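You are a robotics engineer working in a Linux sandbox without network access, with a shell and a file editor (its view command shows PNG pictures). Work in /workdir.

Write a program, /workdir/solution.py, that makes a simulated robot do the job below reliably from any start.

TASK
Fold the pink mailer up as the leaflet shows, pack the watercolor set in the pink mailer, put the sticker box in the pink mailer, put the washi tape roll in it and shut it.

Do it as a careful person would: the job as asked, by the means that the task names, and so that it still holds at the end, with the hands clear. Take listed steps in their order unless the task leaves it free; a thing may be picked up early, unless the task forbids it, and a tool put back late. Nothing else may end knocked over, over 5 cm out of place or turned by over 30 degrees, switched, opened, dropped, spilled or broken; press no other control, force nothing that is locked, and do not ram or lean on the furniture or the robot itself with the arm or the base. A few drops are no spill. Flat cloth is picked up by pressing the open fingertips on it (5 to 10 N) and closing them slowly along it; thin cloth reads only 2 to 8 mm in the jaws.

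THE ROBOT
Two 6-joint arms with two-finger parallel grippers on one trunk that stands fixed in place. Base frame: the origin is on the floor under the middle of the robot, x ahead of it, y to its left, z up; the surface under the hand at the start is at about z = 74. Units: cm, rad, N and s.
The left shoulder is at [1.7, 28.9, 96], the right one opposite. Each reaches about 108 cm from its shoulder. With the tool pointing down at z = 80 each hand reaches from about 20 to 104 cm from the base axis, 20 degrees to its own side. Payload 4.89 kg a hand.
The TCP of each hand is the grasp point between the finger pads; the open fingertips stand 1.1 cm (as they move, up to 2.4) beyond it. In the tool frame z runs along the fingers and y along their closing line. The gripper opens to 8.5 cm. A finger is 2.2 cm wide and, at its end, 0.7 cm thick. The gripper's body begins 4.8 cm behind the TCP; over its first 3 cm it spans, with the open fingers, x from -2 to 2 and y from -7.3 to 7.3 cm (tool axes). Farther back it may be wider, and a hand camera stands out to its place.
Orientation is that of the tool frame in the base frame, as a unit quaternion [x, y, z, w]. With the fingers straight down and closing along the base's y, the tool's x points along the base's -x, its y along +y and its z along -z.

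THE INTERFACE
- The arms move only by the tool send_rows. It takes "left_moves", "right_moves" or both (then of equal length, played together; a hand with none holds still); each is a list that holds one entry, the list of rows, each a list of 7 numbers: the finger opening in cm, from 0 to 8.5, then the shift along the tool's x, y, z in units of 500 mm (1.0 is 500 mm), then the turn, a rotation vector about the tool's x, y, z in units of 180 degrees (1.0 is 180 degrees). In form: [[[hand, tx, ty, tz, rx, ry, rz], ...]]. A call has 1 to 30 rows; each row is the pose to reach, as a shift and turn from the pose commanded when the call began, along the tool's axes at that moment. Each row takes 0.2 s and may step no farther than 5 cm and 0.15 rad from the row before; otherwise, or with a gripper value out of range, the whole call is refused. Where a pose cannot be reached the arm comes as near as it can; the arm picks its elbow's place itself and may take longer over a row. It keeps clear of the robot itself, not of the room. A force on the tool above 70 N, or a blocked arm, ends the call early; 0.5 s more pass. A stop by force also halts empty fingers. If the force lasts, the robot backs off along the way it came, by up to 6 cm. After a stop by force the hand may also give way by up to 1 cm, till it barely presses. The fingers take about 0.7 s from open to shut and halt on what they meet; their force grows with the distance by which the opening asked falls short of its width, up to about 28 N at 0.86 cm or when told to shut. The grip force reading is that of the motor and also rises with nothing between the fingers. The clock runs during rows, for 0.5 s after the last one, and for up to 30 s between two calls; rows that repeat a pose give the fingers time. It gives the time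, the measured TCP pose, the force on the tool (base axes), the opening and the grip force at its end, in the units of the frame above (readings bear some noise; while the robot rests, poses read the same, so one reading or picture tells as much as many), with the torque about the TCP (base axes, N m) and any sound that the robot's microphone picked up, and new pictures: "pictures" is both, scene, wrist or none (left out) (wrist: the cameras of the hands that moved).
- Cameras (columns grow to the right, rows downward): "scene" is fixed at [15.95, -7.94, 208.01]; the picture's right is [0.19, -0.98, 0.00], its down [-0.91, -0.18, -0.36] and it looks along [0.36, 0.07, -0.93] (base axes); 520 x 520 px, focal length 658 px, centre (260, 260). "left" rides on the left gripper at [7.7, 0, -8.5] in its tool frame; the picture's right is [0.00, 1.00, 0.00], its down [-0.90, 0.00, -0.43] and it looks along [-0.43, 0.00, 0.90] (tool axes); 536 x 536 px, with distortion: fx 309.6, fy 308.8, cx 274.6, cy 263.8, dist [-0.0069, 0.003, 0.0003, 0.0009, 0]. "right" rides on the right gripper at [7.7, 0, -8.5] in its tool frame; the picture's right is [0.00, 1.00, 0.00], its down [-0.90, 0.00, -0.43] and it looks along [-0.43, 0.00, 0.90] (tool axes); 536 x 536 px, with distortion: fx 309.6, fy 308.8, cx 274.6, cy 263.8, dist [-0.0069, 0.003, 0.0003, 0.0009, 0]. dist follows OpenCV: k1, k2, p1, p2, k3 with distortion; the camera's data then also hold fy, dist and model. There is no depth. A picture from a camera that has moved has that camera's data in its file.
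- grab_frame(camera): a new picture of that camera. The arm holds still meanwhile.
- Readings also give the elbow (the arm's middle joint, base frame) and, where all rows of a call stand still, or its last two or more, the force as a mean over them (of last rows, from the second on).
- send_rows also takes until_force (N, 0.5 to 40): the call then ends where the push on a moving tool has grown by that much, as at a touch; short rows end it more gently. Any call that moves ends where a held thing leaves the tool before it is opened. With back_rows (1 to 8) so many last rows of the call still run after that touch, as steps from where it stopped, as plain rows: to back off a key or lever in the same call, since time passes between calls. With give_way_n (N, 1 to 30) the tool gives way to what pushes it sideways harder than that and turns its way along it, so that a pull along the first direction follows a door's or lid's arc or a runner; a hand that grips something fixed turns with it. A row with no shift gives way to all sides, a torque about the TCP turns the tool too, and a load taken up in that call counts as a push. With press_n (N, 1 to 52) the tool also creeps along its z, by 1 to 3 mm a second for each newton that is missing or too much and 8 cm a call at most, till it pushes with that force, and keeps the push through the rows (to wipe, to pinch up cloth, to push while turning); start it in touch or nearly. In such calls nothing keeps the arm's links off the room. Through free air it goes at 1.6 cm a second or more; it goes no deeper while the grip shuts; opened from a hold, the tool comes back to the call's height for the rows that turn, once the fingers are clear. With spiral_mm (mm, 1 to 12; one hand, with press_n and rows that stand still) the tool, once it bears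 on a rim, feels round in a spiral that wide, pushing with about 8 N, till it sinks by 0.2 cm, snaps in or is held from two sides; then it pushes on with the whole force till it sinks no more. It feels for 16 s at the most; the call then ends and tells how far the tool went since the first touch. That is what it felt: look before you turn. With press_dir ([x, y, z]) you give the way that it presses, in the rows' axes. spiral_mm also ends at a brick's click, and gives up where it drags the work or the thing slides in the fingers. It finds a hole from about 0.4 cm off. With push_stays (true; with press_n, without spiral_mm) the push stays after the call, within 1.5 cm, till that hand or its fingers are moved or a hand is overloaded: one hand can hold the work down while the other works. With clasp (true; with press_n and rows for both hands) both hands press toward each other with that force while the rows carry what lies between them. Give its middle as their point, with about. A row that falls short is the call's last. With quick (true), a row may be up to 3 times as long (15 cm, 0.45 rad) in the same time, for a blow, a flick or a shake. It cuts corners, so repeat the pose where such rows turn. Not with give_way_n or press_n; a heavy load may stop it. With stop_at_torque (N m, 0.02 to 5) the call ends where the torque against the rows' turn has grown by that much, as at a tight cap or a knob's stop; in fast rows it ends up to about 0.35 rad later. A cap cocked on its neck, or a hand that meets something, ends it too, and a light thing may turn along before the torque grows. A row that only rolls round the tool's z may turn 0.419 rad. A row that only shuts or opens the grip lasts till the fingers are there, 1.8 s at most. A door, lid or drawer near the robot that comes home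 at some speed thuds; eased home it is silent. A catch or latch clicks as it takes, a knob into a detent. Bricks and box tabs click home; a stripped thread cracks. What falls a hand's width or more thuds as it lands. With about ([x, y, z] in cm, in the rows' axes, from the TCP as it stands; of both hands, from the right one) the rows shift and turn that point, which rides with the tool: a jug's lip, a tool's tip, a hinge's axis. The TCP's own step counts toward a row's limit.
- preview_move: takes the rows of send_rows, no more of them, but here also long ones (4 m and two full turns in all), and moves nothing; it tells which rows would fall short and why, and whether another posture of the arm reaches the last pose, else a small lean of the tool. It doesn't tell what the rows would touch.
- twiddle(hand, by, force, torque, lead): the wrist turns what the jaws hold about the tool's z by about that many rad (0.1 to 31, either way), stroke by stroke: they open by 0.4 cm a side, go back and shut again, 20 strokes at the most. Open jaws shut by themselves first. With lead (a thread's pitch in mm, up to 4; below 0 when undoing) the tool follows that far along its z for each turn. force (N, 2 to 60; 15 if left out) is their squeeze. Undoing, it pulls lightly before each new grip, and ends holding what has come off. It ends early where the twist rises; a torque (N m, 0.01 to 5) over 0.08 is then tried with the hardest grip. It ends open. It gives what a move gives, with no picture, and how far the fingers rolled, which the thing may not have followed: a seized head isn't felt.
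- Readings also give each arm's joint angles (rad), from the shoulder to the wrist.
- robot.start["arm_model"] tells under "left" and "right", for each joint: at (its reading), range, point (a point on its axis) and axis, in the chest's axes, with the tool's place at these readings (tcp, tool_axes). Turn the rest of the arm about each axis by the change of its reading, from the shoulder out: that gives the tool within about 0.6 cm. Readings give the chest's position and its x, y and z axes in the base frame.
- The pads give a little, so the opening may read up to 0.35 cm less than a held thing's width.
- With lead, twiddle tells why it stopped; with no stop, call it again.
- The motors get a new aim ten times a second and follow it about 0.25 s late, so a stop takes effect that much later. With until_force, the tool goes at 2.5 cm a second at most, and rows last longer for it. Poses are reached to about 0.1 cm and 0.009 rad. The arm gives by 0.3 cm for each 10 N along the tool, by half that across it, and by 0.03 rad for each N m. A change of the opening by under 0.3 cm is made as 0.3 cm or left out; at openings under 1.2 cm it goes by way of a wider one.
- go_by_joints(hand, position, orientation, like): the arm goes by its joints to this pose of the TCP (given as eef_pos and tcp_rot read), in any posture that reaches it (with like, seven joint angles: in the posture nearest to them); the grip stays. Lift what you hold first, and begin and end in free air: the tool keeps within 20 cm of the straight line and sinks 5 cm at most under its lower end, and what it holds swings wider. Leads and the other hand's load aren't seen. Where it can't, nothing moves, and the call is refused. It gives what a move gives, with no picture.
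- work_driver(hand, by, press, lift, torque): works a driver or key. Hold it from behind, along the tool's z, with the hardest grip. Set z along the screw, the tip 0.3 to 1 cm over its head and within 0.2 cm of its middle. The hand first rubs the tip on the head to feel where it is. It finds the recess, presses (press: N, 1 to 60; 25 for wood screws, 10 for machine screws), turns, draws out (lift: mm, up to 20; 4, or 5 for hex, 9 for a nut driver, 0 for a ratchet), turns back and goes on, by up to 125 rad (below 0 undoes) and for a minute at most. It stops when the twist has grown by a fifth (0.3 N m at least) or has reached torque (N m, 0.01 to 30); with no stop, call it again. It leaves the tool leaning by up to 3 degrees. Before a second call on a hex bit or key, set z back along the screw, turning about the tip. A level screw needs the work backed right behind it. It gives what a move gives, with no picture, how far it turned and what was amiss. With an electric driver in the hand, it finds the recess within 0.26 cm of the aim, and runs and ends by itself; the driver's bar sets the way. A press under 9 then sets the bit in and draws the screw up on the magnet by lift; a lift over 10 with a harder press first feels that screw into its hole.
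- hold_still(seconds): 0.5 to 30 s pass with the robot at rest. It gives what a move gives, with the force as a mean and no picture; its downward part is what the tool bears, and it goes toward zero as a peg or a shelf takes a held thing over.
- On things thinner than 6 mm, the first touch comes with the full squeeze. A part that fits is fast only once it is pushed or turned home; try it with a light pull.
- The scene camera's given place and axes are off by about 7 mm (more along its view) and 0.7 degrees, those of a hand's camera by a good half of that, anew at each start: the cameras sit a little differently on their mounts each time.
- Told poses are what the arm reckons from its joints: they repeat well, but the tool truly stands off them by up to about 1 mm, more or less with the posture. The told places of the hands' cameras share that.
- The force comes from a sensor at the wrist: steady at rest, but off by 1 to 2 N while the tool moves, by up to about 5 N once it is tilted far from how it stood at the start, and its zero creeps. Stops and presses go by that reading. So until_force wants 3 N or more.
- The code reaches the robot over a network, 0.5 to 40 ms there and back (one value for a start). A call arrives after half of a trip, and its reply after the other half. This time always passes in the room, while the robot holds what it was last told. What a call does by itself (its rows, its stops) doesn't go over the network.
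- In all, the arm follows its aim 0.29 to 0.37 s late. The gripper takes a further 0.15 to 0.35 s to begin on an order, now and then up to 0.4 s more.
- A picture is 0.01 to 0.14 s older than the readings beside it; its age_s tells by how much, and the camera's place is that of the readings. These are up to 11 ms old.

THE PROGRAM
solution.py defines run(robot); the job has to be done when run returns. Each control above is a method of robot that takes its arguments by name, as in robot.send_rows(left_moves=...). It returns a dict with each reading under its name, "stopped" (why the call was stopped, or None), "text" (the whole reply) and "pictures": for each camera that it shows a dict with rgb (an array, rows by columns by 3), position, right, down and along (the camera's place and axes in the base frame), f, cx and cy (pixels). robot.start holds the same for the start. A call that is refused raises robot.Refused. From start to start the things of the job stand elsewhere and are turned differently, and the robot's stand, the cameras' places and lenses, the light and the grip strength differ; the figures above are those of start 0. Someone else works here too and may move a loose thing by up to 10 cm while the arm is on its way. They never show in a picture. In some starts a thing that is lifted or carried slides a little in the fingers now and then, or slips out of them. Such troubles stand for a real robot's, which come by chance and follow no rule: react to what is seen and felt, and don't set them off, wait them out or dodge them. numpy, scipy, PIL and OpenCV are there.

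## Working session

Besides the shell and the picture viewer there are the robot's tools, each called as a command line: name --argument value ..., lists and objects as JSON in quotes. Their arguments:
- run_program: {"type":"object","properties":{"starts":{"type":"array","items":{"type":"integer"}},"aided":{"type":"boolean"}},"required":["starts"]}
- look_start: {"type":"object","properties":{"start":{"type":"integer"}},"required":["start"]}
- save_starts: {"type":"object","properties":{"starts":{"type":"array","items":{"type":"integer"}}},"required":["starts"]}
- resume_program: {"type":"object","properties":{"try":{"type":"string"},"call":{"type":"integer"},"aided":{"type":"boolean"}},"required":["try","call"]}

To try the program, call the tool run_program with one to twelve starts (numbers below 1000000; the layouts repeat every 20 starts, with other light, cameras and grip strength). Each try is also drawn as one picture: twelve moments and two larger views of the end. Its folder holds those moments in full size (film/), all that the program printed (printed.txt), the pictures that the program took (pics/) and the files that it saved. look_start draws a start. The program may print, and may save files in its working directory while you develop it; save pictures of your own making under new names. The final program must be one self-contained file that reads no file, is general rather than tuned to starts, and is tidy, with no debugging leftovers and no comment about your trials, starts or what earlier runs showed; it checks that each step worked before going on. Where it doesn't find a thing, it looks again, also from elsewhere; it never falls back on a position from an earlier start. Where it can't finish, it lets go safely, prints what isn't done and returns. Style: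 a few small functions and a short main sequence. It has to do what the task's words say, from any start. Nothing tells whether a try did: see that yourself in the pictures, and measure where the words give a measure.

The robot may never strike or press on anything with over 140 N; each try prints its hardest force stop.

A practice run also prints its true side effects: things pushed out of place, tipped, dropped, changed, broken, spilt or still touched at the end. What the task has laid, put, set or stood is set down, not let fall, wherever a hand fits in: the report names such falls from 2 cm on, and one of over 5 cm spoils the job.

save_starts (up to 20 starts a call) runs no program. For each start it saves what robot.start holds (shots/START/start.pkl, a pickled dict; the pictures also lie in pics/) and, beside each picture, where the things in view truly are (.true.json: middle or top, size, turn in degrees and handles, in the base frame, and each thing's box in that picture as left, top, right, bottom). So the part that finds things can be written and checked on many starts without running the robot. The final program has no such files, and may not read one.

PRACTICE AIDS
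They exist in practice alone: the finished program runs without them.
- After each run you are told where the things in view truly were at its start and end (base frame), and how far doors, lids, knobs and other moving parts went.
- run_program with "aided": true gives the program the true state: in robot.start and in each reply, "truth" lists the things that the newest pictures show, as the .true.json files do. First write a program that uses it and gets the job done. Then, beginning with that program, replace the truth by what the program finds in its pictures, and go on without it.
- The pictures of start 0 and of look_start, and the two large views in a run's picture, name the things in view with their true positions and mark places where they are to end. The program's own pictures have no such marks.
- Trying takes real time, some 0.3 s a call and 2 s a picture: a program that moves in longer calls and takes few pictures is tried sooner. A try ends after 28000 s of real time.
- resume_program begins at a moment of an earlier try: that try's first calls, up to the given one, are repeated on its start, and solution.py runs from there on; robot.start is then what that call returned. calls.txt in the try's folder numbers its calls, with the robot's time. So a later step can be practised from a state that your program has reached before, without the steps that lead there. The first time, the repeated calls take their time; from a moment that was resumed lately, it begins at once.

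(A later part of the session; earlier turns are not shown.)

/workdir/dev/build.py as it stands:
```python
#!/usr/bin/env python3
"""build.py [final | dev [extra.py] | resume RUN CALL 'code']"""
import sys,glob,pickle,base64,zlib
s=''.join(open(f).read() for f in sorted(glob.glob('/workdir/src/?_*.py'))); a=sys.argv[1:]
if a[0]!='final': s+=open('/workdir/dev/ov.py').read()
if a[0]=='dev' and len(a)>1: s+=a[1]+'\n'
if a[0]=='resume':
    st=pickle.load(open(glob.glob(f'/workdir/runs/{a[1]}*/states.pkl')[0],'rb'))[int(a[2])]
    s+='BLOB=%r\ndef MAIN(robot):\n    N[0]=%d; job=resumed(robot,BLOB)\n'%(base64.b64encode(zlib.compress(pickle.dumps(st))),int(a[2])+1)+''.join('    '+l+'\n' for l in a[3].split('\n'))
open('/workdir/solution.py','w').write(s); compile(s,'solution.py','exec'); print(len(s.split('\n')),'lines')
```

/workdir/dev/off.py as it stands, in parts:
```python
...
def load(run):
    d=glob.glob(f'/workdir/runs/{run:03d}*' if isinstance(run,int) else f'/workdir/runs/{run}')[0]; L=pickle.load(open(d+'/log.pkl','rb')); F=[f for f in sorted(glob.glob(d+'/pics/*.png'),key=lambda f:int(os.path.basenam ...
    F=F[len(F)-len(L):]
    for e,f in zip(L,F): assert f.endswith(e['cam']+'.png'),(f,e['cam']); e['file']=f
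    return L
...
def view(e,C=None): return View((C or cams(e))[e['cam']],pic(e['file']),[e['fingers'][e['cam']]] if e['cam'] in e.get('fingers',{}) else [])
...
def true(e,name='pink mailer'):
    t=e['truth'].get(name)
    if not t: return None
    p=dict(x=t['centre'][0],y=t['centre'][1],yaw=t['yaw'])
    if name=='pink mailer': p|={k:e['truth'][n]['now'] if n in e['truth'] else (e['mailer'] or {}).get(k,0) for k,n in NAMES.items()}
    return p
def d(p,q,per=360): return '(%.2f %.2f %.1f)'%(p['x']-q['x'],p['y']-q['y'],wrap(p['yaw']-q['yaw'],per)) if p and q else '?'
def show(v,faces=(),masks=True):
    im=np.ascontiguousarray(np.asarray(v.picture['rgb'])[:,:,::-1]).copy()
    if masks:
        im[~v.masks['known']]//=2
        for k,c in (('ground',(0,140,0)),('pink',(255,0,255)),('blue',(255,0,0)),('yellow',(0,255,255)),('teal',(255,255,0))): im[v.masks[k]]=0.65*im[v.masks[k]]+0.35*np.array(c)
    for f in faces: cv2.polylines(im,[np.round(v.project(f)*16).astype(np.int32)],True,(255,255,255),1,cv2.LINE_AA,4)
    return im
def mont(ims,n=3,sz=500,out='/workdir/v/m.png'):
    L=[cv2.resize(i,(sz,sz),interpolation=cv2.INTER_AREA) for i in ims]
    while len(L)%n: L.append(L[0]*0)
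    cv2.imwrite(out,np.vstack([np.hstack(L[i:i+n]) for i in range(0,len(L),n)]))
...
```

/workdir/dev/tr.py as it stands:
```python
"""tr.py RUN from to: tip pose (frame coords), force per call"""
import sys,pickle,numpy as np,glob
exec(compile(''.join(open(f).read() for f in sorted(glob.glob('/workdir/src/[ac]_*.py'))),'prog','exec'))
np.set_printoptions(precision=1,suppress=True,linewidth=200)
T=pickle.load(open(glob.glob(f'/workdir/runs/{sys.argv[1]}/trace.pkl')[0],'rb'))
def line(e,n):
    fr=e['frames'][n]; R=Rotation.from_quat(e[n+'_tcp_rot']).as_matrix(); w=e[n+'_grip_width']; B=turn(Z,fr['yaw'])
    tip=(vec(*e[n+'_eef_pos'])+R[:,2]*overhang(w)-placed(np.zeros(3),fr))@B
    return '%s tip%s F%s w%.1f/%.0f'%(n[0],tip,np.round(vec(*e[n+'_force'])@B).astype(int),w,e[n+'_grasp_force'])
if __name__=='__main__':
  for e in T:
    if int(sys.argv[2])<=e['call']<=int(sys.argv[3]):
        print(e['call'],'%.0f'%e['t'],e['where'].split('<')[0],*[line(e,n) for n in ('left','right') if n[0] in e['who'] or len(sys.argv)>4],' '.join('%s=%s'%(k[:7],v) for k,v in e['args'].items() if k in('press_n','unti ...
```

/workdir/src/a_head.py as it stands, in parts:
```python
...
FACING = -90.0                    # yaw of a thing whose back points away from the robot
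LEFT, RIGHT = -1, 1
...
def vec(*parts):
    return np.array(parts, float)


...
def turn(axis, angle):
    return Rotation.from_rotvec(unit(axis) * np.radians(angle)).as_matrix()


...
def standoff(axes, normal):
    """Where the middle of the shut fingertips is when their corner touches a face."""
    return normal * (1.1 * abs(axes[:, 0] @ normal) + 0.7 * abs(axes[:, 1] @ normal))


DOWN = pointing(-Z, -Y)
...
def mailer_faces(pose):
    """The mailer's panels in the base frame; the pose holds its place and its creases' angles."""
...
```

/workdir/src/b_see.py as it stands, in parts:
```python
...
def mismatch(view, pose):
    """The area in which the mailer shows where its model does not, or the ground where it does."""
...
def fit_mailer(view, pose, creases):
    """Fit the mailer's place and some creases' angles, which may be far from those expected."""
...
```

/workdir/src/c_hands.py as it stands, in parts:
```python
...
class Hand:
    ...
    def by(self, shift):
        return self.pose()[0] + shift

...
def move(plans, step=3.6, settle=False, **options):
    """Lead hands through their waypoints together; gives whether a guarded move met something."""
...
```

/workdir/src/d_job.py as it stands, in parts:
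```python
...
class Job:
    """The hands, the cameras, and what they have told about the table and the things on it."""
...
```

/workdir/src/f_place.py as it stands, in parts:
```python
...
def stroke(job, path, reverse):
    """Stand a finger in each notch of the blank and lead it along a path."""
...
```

```bash
cd /workdir
cd dev; cat ../runs/041_start55/full.txt; python3 tr.py 041_start55 40 118 both | grep -E "stroke|back_off" | cut -c1-150 | awk 'NR<=60' | grep -v "24\. *\] F.*24\. *\]"; echo; head -8 ../runs/041_start46/full.txt; python3 tr.py 041_start46 48 100 both | grep -E "stroke" | cut -c1-150
```

```text
19 t37 slide [61.8 -9.4 61] 
40 t66 slide [61.8 -9.4 61] 
60 t98 slide [59.5 -8.2 29] 
72 t119 slide [56.3 -6.2 1] 
41 69 stroke l tip[-12.5 -13.1  14. ] F[0 0 0] w0.0/29 r tip[ 12.6 -13.2  14.1] F[-1  0  0] w0.0/29  
44 71 stroke l tip[-12.6 -13.1   0.5] F[0 0 0] w0.0/29 r tip[ 12.4 -13.1   0.5] F[-1  0  0] w0.0/29  
45 72 stroke l tip[-12.6 -13.1  -0. ] F[ 0 -1  5] w0.0/29 r tip[ 12.4 -13.1  -0. ] F[0 0 6] w0.0/29 press_n=4 
46 74 stroke l tip[-11.7 -13.   -0. ] F[-1  0  2] w0.0/29 r tip[ 11.7 -12.9  -0. ] F[1 0 3] w0.0/29 press_n=4 
47 76 stroke l tip[ -7.3 -14.6   0. ] F[-1  1  0] w0.0/29 r tip[13.3 -3.3 -0. ] F[0 0 1] w0.0/29 press_n=4 stopped in row 8 (right hand): the force on
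48 76 back_off l tip[ -7.3 -14.6   0. ] F[0 0 0] w0.0/29 r tip[13.3 -3.3 -0. ] F[0 0 0] w0.0/29  
49 78 back_off l tip[ -7.3 -14.6   6. ] F[0 0 0] w0.0/29 r tip[13.3 -3.3 -0. ] F[0 0 1] w0.0/29  
50 80 back_off l tip[ -7.3 -14.7  24. ] F[0 0 0] w0.0/29 r tip[13.3 -3.3 -0. ] F[-1  0  0] w0.0/29  
51 80 back_off l tip[ -7.3 -14.6  24. ] F[0 0 0] w0.0/29 r tip[13.3 -3.3 -0. ] F[-1  0  0] w0.0/29  
52 82 back_off l tip[ -7.3 -14.6  24. ] F[0 0 0] w0.0/29 r tip[13.3 -3.3  6. ] F[-1 -1  0] w0.0/29  
61 101 stroke l tip[-12.5 -13.2  14. ] F[0 0 0] w0.0/30 r tip[ 12.6 -13.2  14.2] F[-1  0  0] w0.0/28  
64 103 stroke l tip[-12.5 -13.1   0.5] F[0 0 0] w0.0/29 r tip[ 12.5 -13.1   0.6] F[-1  0  0] w0.0/29  
65 104 stroke l tip[-12.5 -13.1  -0. ] F[ 1 -1  5] w0.0/29 r tip[ 12.5 -13.1  -0. ] F[0 0 6] w0.0/29 press_n=4 
66 105 stroke l tip[-11.8 -13.   -0. ] F[-2  0  2] w0.0/29 r tip[ 11.8 -12.9  -0. ] F[2 0 4] w0.0/29 press_n=4 
67 108 stroke l tip[-11.6 -13.   -0. ] F[ 1 -2  3] w0.0/29 r tip[ 11.7 -13.   -0. ] F[2 1 4] w0.0/29 press_n=4 
68 110 stroke l tip[-12.6 -13.   13.9] F[0 0 0] w0.0/29 r tip[ 12.5 -13.1  14. ] F[ 0 -1  0] w0.0/30  
73 122 stroke l tip[-12.5  13.1  14. ] F[0 0 0] w0.0/29 r tip[12.6 13.  14. ] F[0 1 0] w0.0/29  
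76 124 stroke l tip[-12.6  13.1   0.5] F[0 0 1] w0.0/29 r tip[12.5 13.1  0.6] F[0 0 0] w0.0/30  
77 125 stroke l tip[-12.6  13.   -0. ] F[-1  1  5] w0.0/29 r tip[12.5 13.1 -0.1] F[ 0 -1  6] w0.0/29 press_n=4 
78 126 stroke l tip[-11.7  12.9  -0. ] F[-2  1  3] w0.0/29 r tip[11.8 13.  -0. ] F[3 0 4] w0.0/29 press_n=4 
79 129 stroke l tip[-13.5   9.9  -0. ] F[0 0 0] w0.0/29 r tip[ 8.3 18.6  0.1] F[-1  0  0] w0.0/28 press_n=4 stopped in row 11 (left hand): the force o
80 130 back_off l tip[-13.5   9.9  -0. ] F[0 0 0] w0.0/29 r tip[ 8.2 18.6 -0. ] F[0 1 0] w0.0/29  
81 131 back_off l tip[-13.5  10.    6. ] F[ 0  0 -1] w0.0/28 r tip[ 8.2 18.6 -0. ] F[-1  0  0] w0.0/29  
82 133 back_off l tip[-13.5   9.9  24. ] F[ 0  0 -1] w0.0/29 r tip[ 8.2 18.6 -0. ] F[-1  0  0] w0.0/28  
83 134 back_off l tip[-13.5  10.   24. ] F[0 0 0] w0.0/29 r tip[ 8.2 18.6 -0. ] F[-1  0  0] w0.0/29  
84 135 back_off l tip[-13.5  10.   24. ] F[0 0 0] w0.0/29 r tip[ 8.3 18.6  6. ] F[-1  1  0] w0.0/29  
97 158 back_off l tip[23.2  9.3 29.9] F[0 0 0] w0.0/29 r tip[-23.2  -9.4  24. ] F[1 0 0] w0.0/29  
98 159 back_off l tip[23.2  9.3 29.9] F[0 0 0] w0.0/28 r tip[-23.2  -9.4  24. ] F[1 0 0] w0.0/29  
99 159 back_off l tip[23.2  9.3 29.9] F[ 0  0 -1] w0.0/29 r tip[-23.2  -9.4  24. ] F[1 0 0] w0.0/28  
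100 161 back_off l tip[23.2  9.3 29.9] F[0 0 0] w0.0/29 r tip[-23.2  -9.4  30. ] F[1 0 0] w0.0/29  
101 162 back_off l tip[23.2  9.3 29.9] F[0 0 0] w0.0/29 r tip[-23.2  -9.4  30. ] F[1 0 0] w0.0/29  
112 179 back_off l tip[22.7  8.  24. ] F[0 0 0] w0.0/29 r tip[-23.4  -8.8  24.1] F[ 1 -1  0] w0.0/30  
113 181 back_off l tip[22.7  7.9 30.1] F[0 0 0] w0.0/29 r tip[-23.4  -8.8  24.1] F[ 1 -1  0] w0.0/29  
114 182 back_off l tip[22.7  7.9 30.1] F[0 0 0] w0.0/29 r tip[-23.4  -8.8  24.1] F[ 1 -1  0] w0.0/29  
115 182 back_off l tip[22.7  7.9 30.1] F[ 0  0 -1] w0.0/29 r tip[-23.4  -8.8  24.1] F[ 1 -1  0] w0.0/29  
116 184 back_off l tip[22.7  7.9 30.1] F[0 1 0] w0.0/28 r tip[-23.4  -8.8  30.1] F[1 0 0] w0.0/29  
117 184 back_off l tip[22.7  7.9 30.1] F[ 0  0 -1] w0.0/28 r tip[-23.4  -8.8  30.1] F[1 0 0] w0.0/29  

27 t46 slide [59.2 -10.9 134] 
48 t82 slide [59.2 -10.9 134] 
60 t105 slide [55.8 6.0 180] 
80 t138 slide [47.3 4.1 226] 
92 t158 slide [41.9 0.2 270] 
107 t205 fold [41.5 0.2 269] bw=81/82 lid=-13/-15 lbe=0/-9
118 t243 fold [41.6 0.2 270] fw=89/87 lbe=0/-9 lfe=0/-13 rfe=0/-13
133 t288 fold [41.5 0.2 270] bw=76/76 fw=83/80 lbe=0/-9 lfe=0/-13 rbe=99/91 rfe=111/93
49 86 stroke l tip[-12.5 -13.1  13.9] F[0 0 0] w0.0/16 r tip[ 12.5 -13.1  14. ] F[0 0 0] w0.0/15  
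52 88 stroke l tip[-12.4 -13.1   0.5] F[0 0 0] w0.0/16 r tip[ 12.5 -13.1   0.5] F[0 1 0] w0.0/15  
53 89 stroke l tip[-12.4 -13.1  -0. ] F[-1  0  5] w0.0/16 r tip[ 12.5 -13.1   0. ] F[-1 -1  6] w0.0/15 press_n=4 
54 91 stroke l tip[-11.7 -13.    0. ] F[-1  0  3] w0.0/16 r tip[ 11.8 -12.9   0. ] F[3 0 5] w0.0/15 press_n=4 
55 94 stroke l tip[-11.7 -12.9  -0. ] F[-1 -2  3] w0.0/16 r tip[ 11.7 -12.9  -0. ] F[ 1 -1  2] w0.0/16 press_n=4 
56 96 stroke l tip[-12.6 -13.1  13.9] F[-1  0  0] w0.0/16 r tip[ 12.5 -13.2  14. ] F[0 1 0] w0.0/15  
61 108 stroke l tip[-12.5  13.2  14.1] F[0 0 0] w0.0/16 r tip[12.5 13.1 14.1] F[0 0 1] w0.0/15  
64 110 stroke l tip[-12.6  13.1   0.5] F[0 0 0] w0.0/16 r tip[12.5 13.2  0.5] F[-1 -1  1] w0.0/15  
65 112 stroke l tip[-12.6  13.1  -0. ] F[ 2 -1  5] w0.0/16 r tip[12.5 13.1  0.1] F[0 0 1] w0.0/15 press_n=4 
66 113 stroke l tip[-11.8  13.   -0. ] F[-2  1  3] w0.0/16 r tip[11.8 13.   0. ] F[2 0 4] w0.0/16 press_n=4 
67 115 stroke l tip[-3.8 22.6 -0. ] F[ 0  0 -1] w0.0/16 r tip[13.2  6.6  0. ] F[0 0 0] w0.0/15 press_n=4 stopped in row 8 (right hand): the force on t
81 141 stroke l tip[-12.6  13.2  14. ] F[0 0 0] w0.0/16 r tip[12.5 13.1 14. ] F[-1 -1  0] w0.0/15  
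84 143 stroke l tip[-12.6  13.    0.5] F[0 0 0] w0.0/16 r tip[12.4 13.1  0.5] F[0 0 0] w0.0/15  
85 144 stroke l tip[-12.6  13.   -0. ] F[ 1 -1  6] w0.0/17 r tip[12.5 13.1 -0. ] F[ 0 -1  6] w0.0/14 press_n=4 
86 146 stroke l tip[-11.8  13.    0. ] F[-2  1  4] w0.0/16 r tip[11.8 13.  -0. ] F[ 2 -1  4] w0.0/15 press_n=4 
87 149 stroke l tip[-11.6  12.9   0. ] F[2 3 5] w0.0/16 r tip[11.7 13.   0.1] F[0 0 1] w0.0/15 press_n=4 
88 150 stroke l tip[-12.5  13.1  13.9] F[0 0 0] w0.0/16 r tip[12.6 13.1 13.9] F[-1  0  0] w0.0/15  
```

```bash
cd /workdir/dev; python3 - <<'E'
import pickle,numpy as np,glob
np.set_printoptions(precision=2,suppress=True,linewidth=200)
for f in sorted(glob.glob('/workdir/runs/0[34]*/trace.pkl')):
    T=pickle.load(open(f,'rb'))
    for i,e in enumerate(T):
        if e['stop'] and '70 N' in e['stop']:
            h='left' if 'left hand' in e['stop'] else 'right'
            print(f.split('/')[-2],e['call'],h,'from',np.array(T[i-1][h+'_eef_pos']),'at',np.array(e[h+'_eef_pos']),np.array(e[h+'_joint angles']),e['stop'][:22])
E
python3 - <<'E'
exec(open('/workdir/dev/off.py').read())
L=load('041_start55'); ims=[]
for e in L:
    if e['call']>85:
        v=view(e); t=true(e); p,a=fit_mailer(v,e['mailer'],[]); print(e['call'],e['where'],e['cam'],'guess',d(e['mailer'],t),'fit',d(p,t),'a%.0f mm%.0f'%(a,mismatch(v,p)),'true mm%.0f'%mismatch(v,t),e['truth']['pink mailer'])
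        ims.append(show(v,mailer_faces(p)))
mont(ims[:6],3,430)
E
```

```text
038_start35 46 right from [ 43.43 -14.57  76.4 ] at [ 44.28 -13.66  76.4 ] [0.35 0.41 0.   2.23 2.64 1.57 0.86] stopped in row 2 (righ
039_start55 46 right from [ 43.45 -14.69  76.36] at [ 44.53 -13.43  76.34] [0.36 0.41 0.   2.22 2.63 1.57 0.86] stopped in row 2 (righ
039_start55 65 right from [ 43.52 -14.57  76.37] at [ 44.34 -13.63  76.35] [0.35 0.41 0.   2.23 2.64 1.57 0.86] stopped in row 2 (righ
041_start46 67 right from [43.95 -6.96 76.4 ] at [ 48.71 -13.22  76.4 ] [0.33 0.47 0.   2.12 2.59 1.57 1.1 ] stopped in row 8 (righ
041_start55 47 right from [ 44.74 -13.35  76.37] at [42.36 -2.67 76.36] [0.57 0.5  0.   2.06 2.55 1.57 1.64] stopped in row 8 (righ
041_start55 79 left from [44.29  6.7  76.38] at [52.14 13.46 76.37] [0.3  0.51 0.   2.04 2.54 1.57 0.69] stopped in row 11 (lef
88 see_mailer<slide_to_edge right guess (11.86 -3.87 68.8) fit (10.67 -7.12 77.9) a2 mm316 true mm1 {'name': 'pink mailer', 'centre': [44.3, -2.2, 74.2], 'size': [17.6, 11.3, 0.3], 'yaw': -68.0, 'tilt': 0, 'foot_top_z': [74.0, 74.3]}
91 see_mailer<slide_to_edge left guess (12.70 0.70 132.9) fit (11.67 3.05 133.1) a5 mm205 true mm0 {'name': 'pink mailer', 'centre': [44.3, -2.2, 74.2], 'size': [17.6, 11.3, 0.3], 'yaw': -68.0, 'tilt': 0, 'foot_top_z': [74.0, 74.3]}
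94 see_mailer<slide_to_edge right guess (12.70 0.70 133.1) fit (11.11 1.21 135.9) a6 mm163 true mm1 {'name': 'pink mailer', 'centre': [44.3, -2.2, 74.2], 'size': [17.6, 11.3, 0.3], 'yaw': -68.0, 'tilt': 0, 'foot_top_z': [74.0, 74.3]}
104 see_mailer<fold_tray right guess (12.70 0.70 135.9) fit (11.10 1.14 136.0) a6 mm163 true mm1 {'name': 'pink mailer', 'centre': [44.3, -2.2, 74.2], 'size': [17.6, 11.3, 0.3], 'yaw': -68.0, 'tilt': 0, 'foot_top_z': [74.0, 74.3]}
107 see_mailer<fold_tray left guess (12.70 1.20 136.0) fit (11.60 2.81 132.3) a2 mm205 true mm0 {'name': 'pink mailer', 'centre': [44.3, -2.2, 74.2], 'size': [17.6, 11.3, 0.3], 'yaw': -68.0, 'tilt': 0, 'foot_top_z': [74.0, 74.3]}
110 see_mailer<fold_tray right guess (13.20 0.20 132.3) fit (13.51 -0.25 132.5) a9 mm185 true mm1 {'name': 'pink mailer', 'centre': [44.3, -2.2, 74.2], 'size': [17.6, 11.3, 0.3], 'yaw': -68.0, 'tilt': 0, 'foot_top_z': [74.0, 74.3]}
```

View /workdir/v/m.png

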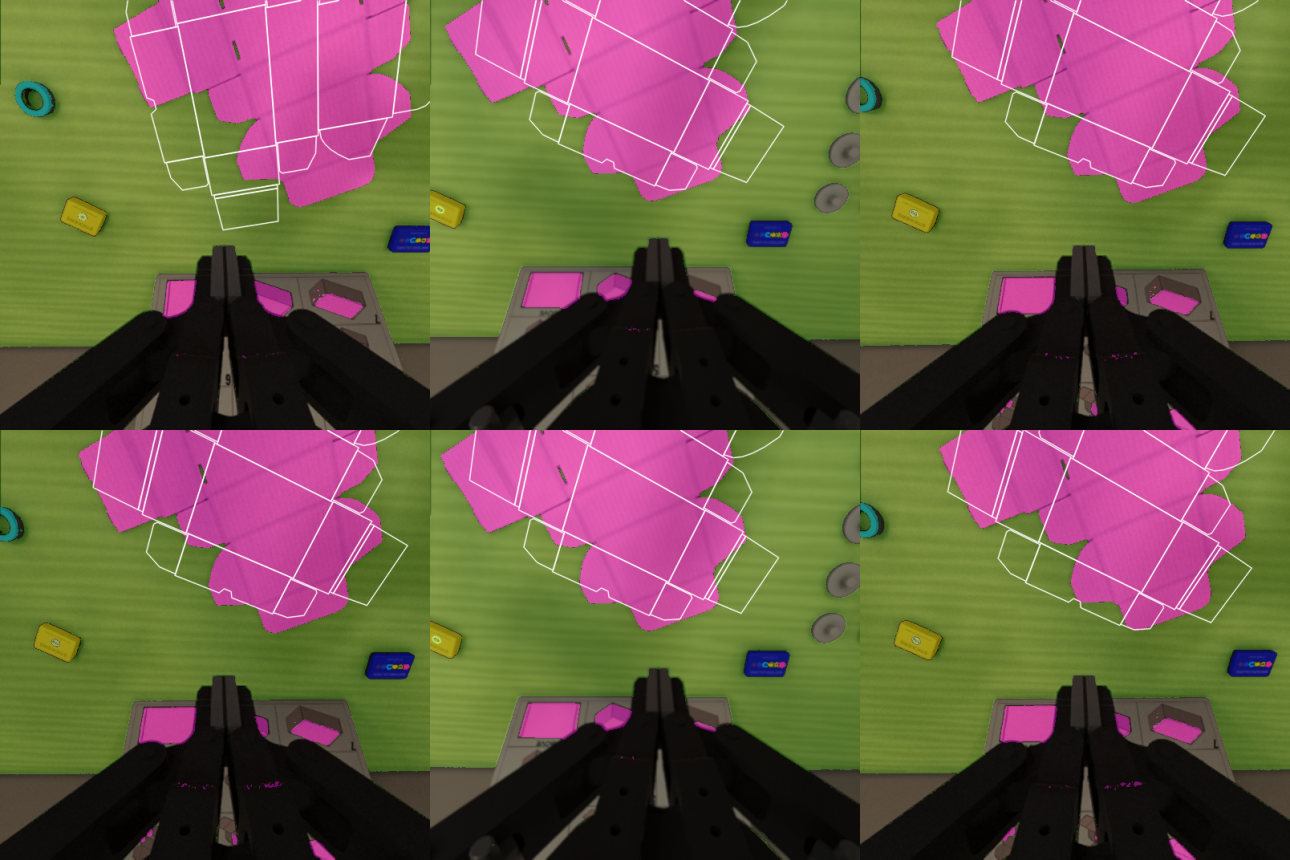

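```bash
cd /workdir/dev; cat > t3.txt <<'E'
def MAIN(robot):
    robot=robot._r; job=Job(robot); fr=dict(x=0,y=0,yaw=FACING); R,L=job.hands[RIGHT],job.hands[LEFT]
    loops={R:[(14.7,43.4),(24,41.5),(29,44),(17,44),(15.5,41.5),(27,42.5)],L:[(14.5,44),(22,50),(25,42),(14.5,50),(20,41.5),(24,47)]}
    base=turn(Z,-29)@DOWN
    for name,ax,force,step in (('base',base,4,2.5),('corner',turn(vec(1,1,0),6)@base,4,2.5),('light',base,2,2.5),('slow',base,4,1.0),('edge',turn(base[:,1],12)@base,4,2.5)):
        def P(h,k,z=0): return (fr,vec(*loops[h][k%6],z)+standoff(ax,Z),ax)
        k=0; stops=[]; down=False
        for rep in range(6 if step>2 else 3):
            try:
                if not down:
                    move({h:[P(h,k,6),P(h,k,0.5)+(0,)] for h in loops}) if k else (move({h:[P(h,k,22)+(0,)] for h in loops}),move({h:[P(h,k,0.5)] for h in loops}))
                    move({h:[P(h,k,0.2)]*4 for h in loops},press_n=force); down=True
                k+=6
                move({h:[P(h,k+i) for i in range(1,7)] for h in loops},press_n=force,step=step)
            except Trouble as t:
                h=L if 'left' in str(t) else R; stops.append((h.name[0],np.round(h.tcp[:2],1).tolist())); down=False
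                move({h:[h.by(4*Z)] for h in loops})
        move({h:[h.by(4*Z)] for h in loops})
        print(name,len(stops),stops)
E
./build.py dev "$(cat t3.txt)"
```

```text
1308 lines
```

run_program --starts '[55,35]' --aided true

```text
start 55: the program ran to its end; ended at 194 s after 118 calls; force stops 27, the hardest at 70 N; side effects: none; picture: runs/042_start55/film.png
truly, at the start (base frame, cm): pink mailer middle [61.7, -9.4, 74.1], turned 61.0 degrees; watercolor set middle [56.9, 21.4, 74.8], turned -118.0 degrees; pink mailer inside top [61.4, -9.2, 74.3], turned 61.0 degrees; sticker box middle [74.6, -34.4, 74.8], turned -120.0 degrees; washi tape roll middle [56.0, -36.9, 74.8], turned 115.0 degrees; pink mailer left inner wall middle [52.4, -26.2, 74.1], turned to 0.0 degrees (shut 90.0, open 0.0); pink mailer left wall top middle [54.1, -23.1, 74.1], turned to 0.0 degrees (shut 90.0, open 0.0); pink mailer left front ear middle [64.0, -23.2, 74.1], turned to -0.0 degrees (shut 90.0, open 0.0); pink mailer left outer wall middle [55.8, -20.0, 74.1], turned to -0.0 degrees (shut 90.0, open 0.0); pink mailer right lid wing middle [51.1, 8.0, 74.1], turned to 0.0 degrees (shut 90.0, open 0.0); pink mailer left back ear middle [48.7, -14.8, 74.1], turned to 0.0 degrees (shut 90.0, open 0.0); pink mailer right back ear middle [59.4, 4.5, 74.1], turned to 0.0 degrees (shut 90.0, open 0.0); pink mailer front wall middle [69.5, -13.7, 74.1], turned to 0.0 degrees (shut 90.0, open 0.0); pink mailer lid middle [46.3, -0.8, 74.1], turned to -0.0 degrees (shut 90.0, open 0.0); pink mailer right wall top middle [69.3, 4.4, 74.1], turned to 0.0 degrees (shut 90.0, open 0.0); pink mailer right outer wall middle [67.6, 1.2, 74.1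], turned to -0.0 degrees (shut 90.0, open 0.0)
truly, at the end (base frame, cm): pink mailer middle [61.7, -9.4, 74.1], turned 61.0 degrees; watercolor set middle [56.9, 21.4, 74.8], turned -118.0 degrees; pink mailer inside top [61.4, -9.2, 74.3], turned 61.0 degrees; sticker box middle [74.6, -34.4, 74.8], turned -120.0 degrees; washi tape roll middle [56.0, -36.9, 74.8], turned 115.0 degrees; pink mailer left inner wall middle [52.4, -26.2, 74.1], turned to 0.0 degrees (shut 90.0, open 0.0); pink mailer left wall top middle [54.1, -23.1, 74.1], turned to 0.0 degrees (shut 90.0, open 0.0); pink mailer left back ear middle [48.7, -14.8, 74.1], turned to 0.0 degrees (shut 90.0, open 0.0); pink mailer left outer wall middle [55.8, -20.0, 74.1], turned to -0.0 degrees (shut 90.0, open 0.0); cup lid middle [48.0, 34.0, 75.1], turned 90.0 degrees; pink mailer right lid wing middle [51.1, 8.0, 74.1], turned to 0.0 degrees (shut 90.0, open 0.0); pink mailer left lid wing middle [41.4, -9.7, 74.1], turned to 0.0 degrees (shut 90.0, open 0.0); cup lid middle [56.2, 34.0, 75.1], turned 90.0 degrees; pink mailer tuck flap middle [38.9, 3.2, 74.1], turned to -0.0 degrees (shut 90.0, open 0.0); pink mailer left front ear middle [64.0, -23.2, 74.1], turned to -0.0 degrees (shut 90.0, open 0.0); poaching cup middle [48.0, 42.5, 75.8], turned -90.0 degrees
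truly, parts that move: pink mailer left inner wall turns from 90 (shut) to 0 (open) degrees: 0 at the start, 0 to 0 on the way, 0 at the end; pink mailer left wall top turns from 90 (shut) to 0 (open) degrees: 0 at the start, 0 to 0 on the way, 0 at the end; pink mailer left front ear turns from 90 (shut) to 0 (open) degrees: -0 at the start, -0 to -0 on the way, -0 at the end; pink mailer left outer wall turns from 90 (shut) to 0 (open) degrees: -0 at the start, -0 to -0 on the way, -0 at the end; pink mailer right lid wing turns from 90 (shut) to 0 (open) degrees: 0 at the start, 0 to 0 on the way, 0 at the end; pink mailer left back ear turns from 90 (shut) to 0 (open) degrees: 0 at the start, 0 to 0 on the way, 0 at the end; pink mailer right back ear turns from 90 (shut) to 0 (open) degrees: 0 at the start, 0 to 0 on the way, 0 at the end; pink mailer front wall turns from 90 (shut) to 0 (open) degrees: 0 at the start, 0 to 0 on the way, 0 at the end
base 6 [('r', [42.3, -25.8]), ('l', [48.1, 19.5]), ('l', [48.0, 19.6]), ('l', [47.7, 19.1]), ('l', [47.6, 18.9]), ('l', [47.3, 18.6])]
corner 6 [('l', [43.1, 23.6]), ('l', [43.5, 23.0]), ('l', [43.1, 23.5]), ('l', [43.0, 23.9]), ('l', [43.2, 23.5]), ('l', [43.3, 23.3])]
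light 6 [('l', [44.5, 21.7]), ('l', [44.0, 22.2]), ('l', [46.3, 17.3]), ('l', [46.8, 18.1]), ('l', [47.6, 19.0]), ('l', [44.0, 22.3])]
slow 3 [('l', [42.8, 23.9]), ('r', [43.4, -28.0]), ('l', [43.1, 23.5])]
edge 6 [('r', [44.3, -27.9]), ('l', [46.6, 19.8]), ('l', [45.8, 20.8]), ('l', [47.9, 18.1]), ('l', [46.0, 20.4]), ('l', [45.4, 21.2])]
end t0 calls 0 real 1116 19:09

start 35: the program ran to its end; ended at 201 s after 119 calls; force stops 27, the hardest at 70 N; side effects: none; picture: runs/042_start35/film.png
truly, at the start (base frame, cm): pink mailer middle [61.7, -9.3, 74.1], turned 61.0 degrees; watercolor set middle [56.9, 21.4, 74.8], turned -118.0 degrees; pink mailer inside top [61.4, -9.2, 74.3], turned 61.0 degrees; sticker box middle [74.6, -34.4, 74.8], turned -120.0 degrees; washi tape roll middle [56.1, -36.9, 74.8], turned 115.0 degrees; pink mailer left inner wall middle [52.4, -26.2, 74.1], turned to 0.0 degrees (shut 90.0, open 0.0); pink mailer right lid wing middle [51.1, 8.0, 74.1], turned to 0.0 degrees (shut 90.0, open 0.0); pink mailer left wall top middle [54.1, -23.1, 74.1], turned to 0.0 degrees (shut 90.0, open 0.0); pink mailer right back ear middle [59.4, 4.5, 74.1], turned to 0.0 degrees (shut 90.0, open 0.0); pink mailer left outer wall middle [55.9, -19.9, 74.1], turned to -0.0 degrees (shut 90.0, open 0.0); pink mailer right inner wall middle [71.0, 7.5, 74.1], turned to 0.0 degrees (shut 90.0, open 0.0); cup lid middle [56.2, 34.0, 75.1], turned 90.0 degrees; pink mailer right wall top middle [69.3, 4.4, 74.1], turned to 0.0 degrees (shut 90.0, open 0.0); pink mailer left front ear middle [64.1, -23.2, 74.1], turned to -0.0 degrees (shut 90.0, open 0.0); cup lid middle [64.4, 34.0, 75.1], turned 90.0 degrees;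 pink mailer right outer wall middle [67.6, 1.2, 74.1], turned to -0.0 degrees (shut 90.0, open 0.0)
truly, at the end (base frame, cm): pink mailer middle [61.7, -9.3, 74.1], turned 61.0 degrees; watercolor set middle [56.9, 21.4, 74.8], turned -118.0 degrees; pink mailer inside top [61.4, -9.2, 74.3], turned 61.0 degrees; sticker box middle [74.6, -34.4, 74.8], turned -120.0 degrees; washi tape roll middle [56.1, -36.9, 74.8], turned 115.0 degrees; pink mailer left inner wall middle [52.4, -26.2, 74.1], turned to 0.0 degrees (shut 90.0, open 0.0); cup lid middle [48.0, 34.0, 75.1], turned 90.0 degrees; pink mailer left wall top middle [54.1, -23.1, 74.1], turned to 0.0 degrees (shut 90.0, open 0.0); pink mailer left back ear middle [48.7, -14.7, 74.1], turned to 0.0 degrees (shut 90.0, open 0.0); pink mailer left outer wall middle [55.9, -19.9, 74.1], turned to -0.0 degrees (shut 90.0, open 0.0); cup lid middle [56.2, 34.0, 75.1], turned 90.0 degrees; pink mailer right lid wing middle [51.1, 8.0, 74.1], turned to 0.0 degrees (shut 90.0, open 0.0); pink mailer left lid wing middle [41.4, -9.6, 74.1], turned to 0.0 degrees (shut 90.0, open 0.0); poaching cup middle [48.0, 42.5, 75.8], turned -90.0 degrees; pink mailer left front ear middle [64.1, -23.2, 74.1], turned to -0.0 degrees (shut 90.0, open 0.0); pink mailer tuck flap middle [38.9, 3.2, 74.1], turned to -0.0 degrees (shut 90.0, open 0.0)
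truly, parts that move: pink mailer left inner wall turns from 90 (shut) to 0 (open) degrees: 0 at the start, 0 to 0 on the way, 0 at the end; pink mailer right lid wing turns from 90 (shut) to 0 (open) degrees: 0 at the start, 0 to 0 on the way, 0 at the end; pink mailer left wall top turns from 90 (shut) to 0 (open) degrees: 0 at the start, 0 to 0 on the way, 0 at the end; pink mailer right back ear turns from 90 (shut) to 0 (open) degrees: 0 at the start, 0 to 0 on the way, 0 at the end; pink mailer left outer wall turns from 90 (shut) to 0 (open) degrees: -0 at the start, -0 to -0 on the way, -0 at the end; pink mailer right inner wall turns from 90 (shut) to 0 (open) degrees: 0 at the start, 0 to 0 on the way, 0 at the end; pink mailer right wall top turns from 90 (shut) to 0 (open) degrees: 0 at the start, 0 to 0 on the way, 0 at the end; pink mailer left front ear turns from 90 (shut) to 0 (open) degrees: -0 at the start, -0 to -0 on the way, -0 at the end
base 6 [('l', [45.7, 16.5]), ('l', [47.6, 19.0]), ('l', [48.3, 19.9]), ('l', [46.7, 17.8]), ('l', [47.9, 19.3]), ('l', [45.3, 16.1])]
corner 6 [('l', [43.4, 23.2]), ('l', [43.5, 23.1]), ('l', [43.3, 23.3]), ('l', [43.5, 23.2]), ('l', [43.3, 23.2]), ('l', [43.2, 23.6])]
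light 6 [('l', [47.5, 18.9]), ('l', [43.4, 23.1]), ('l', [43.2, 23.4]), ('l', [46.8, 17.9]), ('l', [45.0, 21.0]), ('r', [42.5, -26.3])]
slow 3 [('r', [42.7, -24.1]), ('l', [42.8, 24.0]), ('l', [43.4, 23.2])]
edge 6 [('l', [49.2, 16.2]), ('r', [44.5, -27.7]), ('l', [46.6, 19.8]), ('r', [44.4, -27.7]), ('l', [46.5, 20.0]), ('r', [44.3, -27.8])]
end t0 calls 0 real 1087 19:09
```

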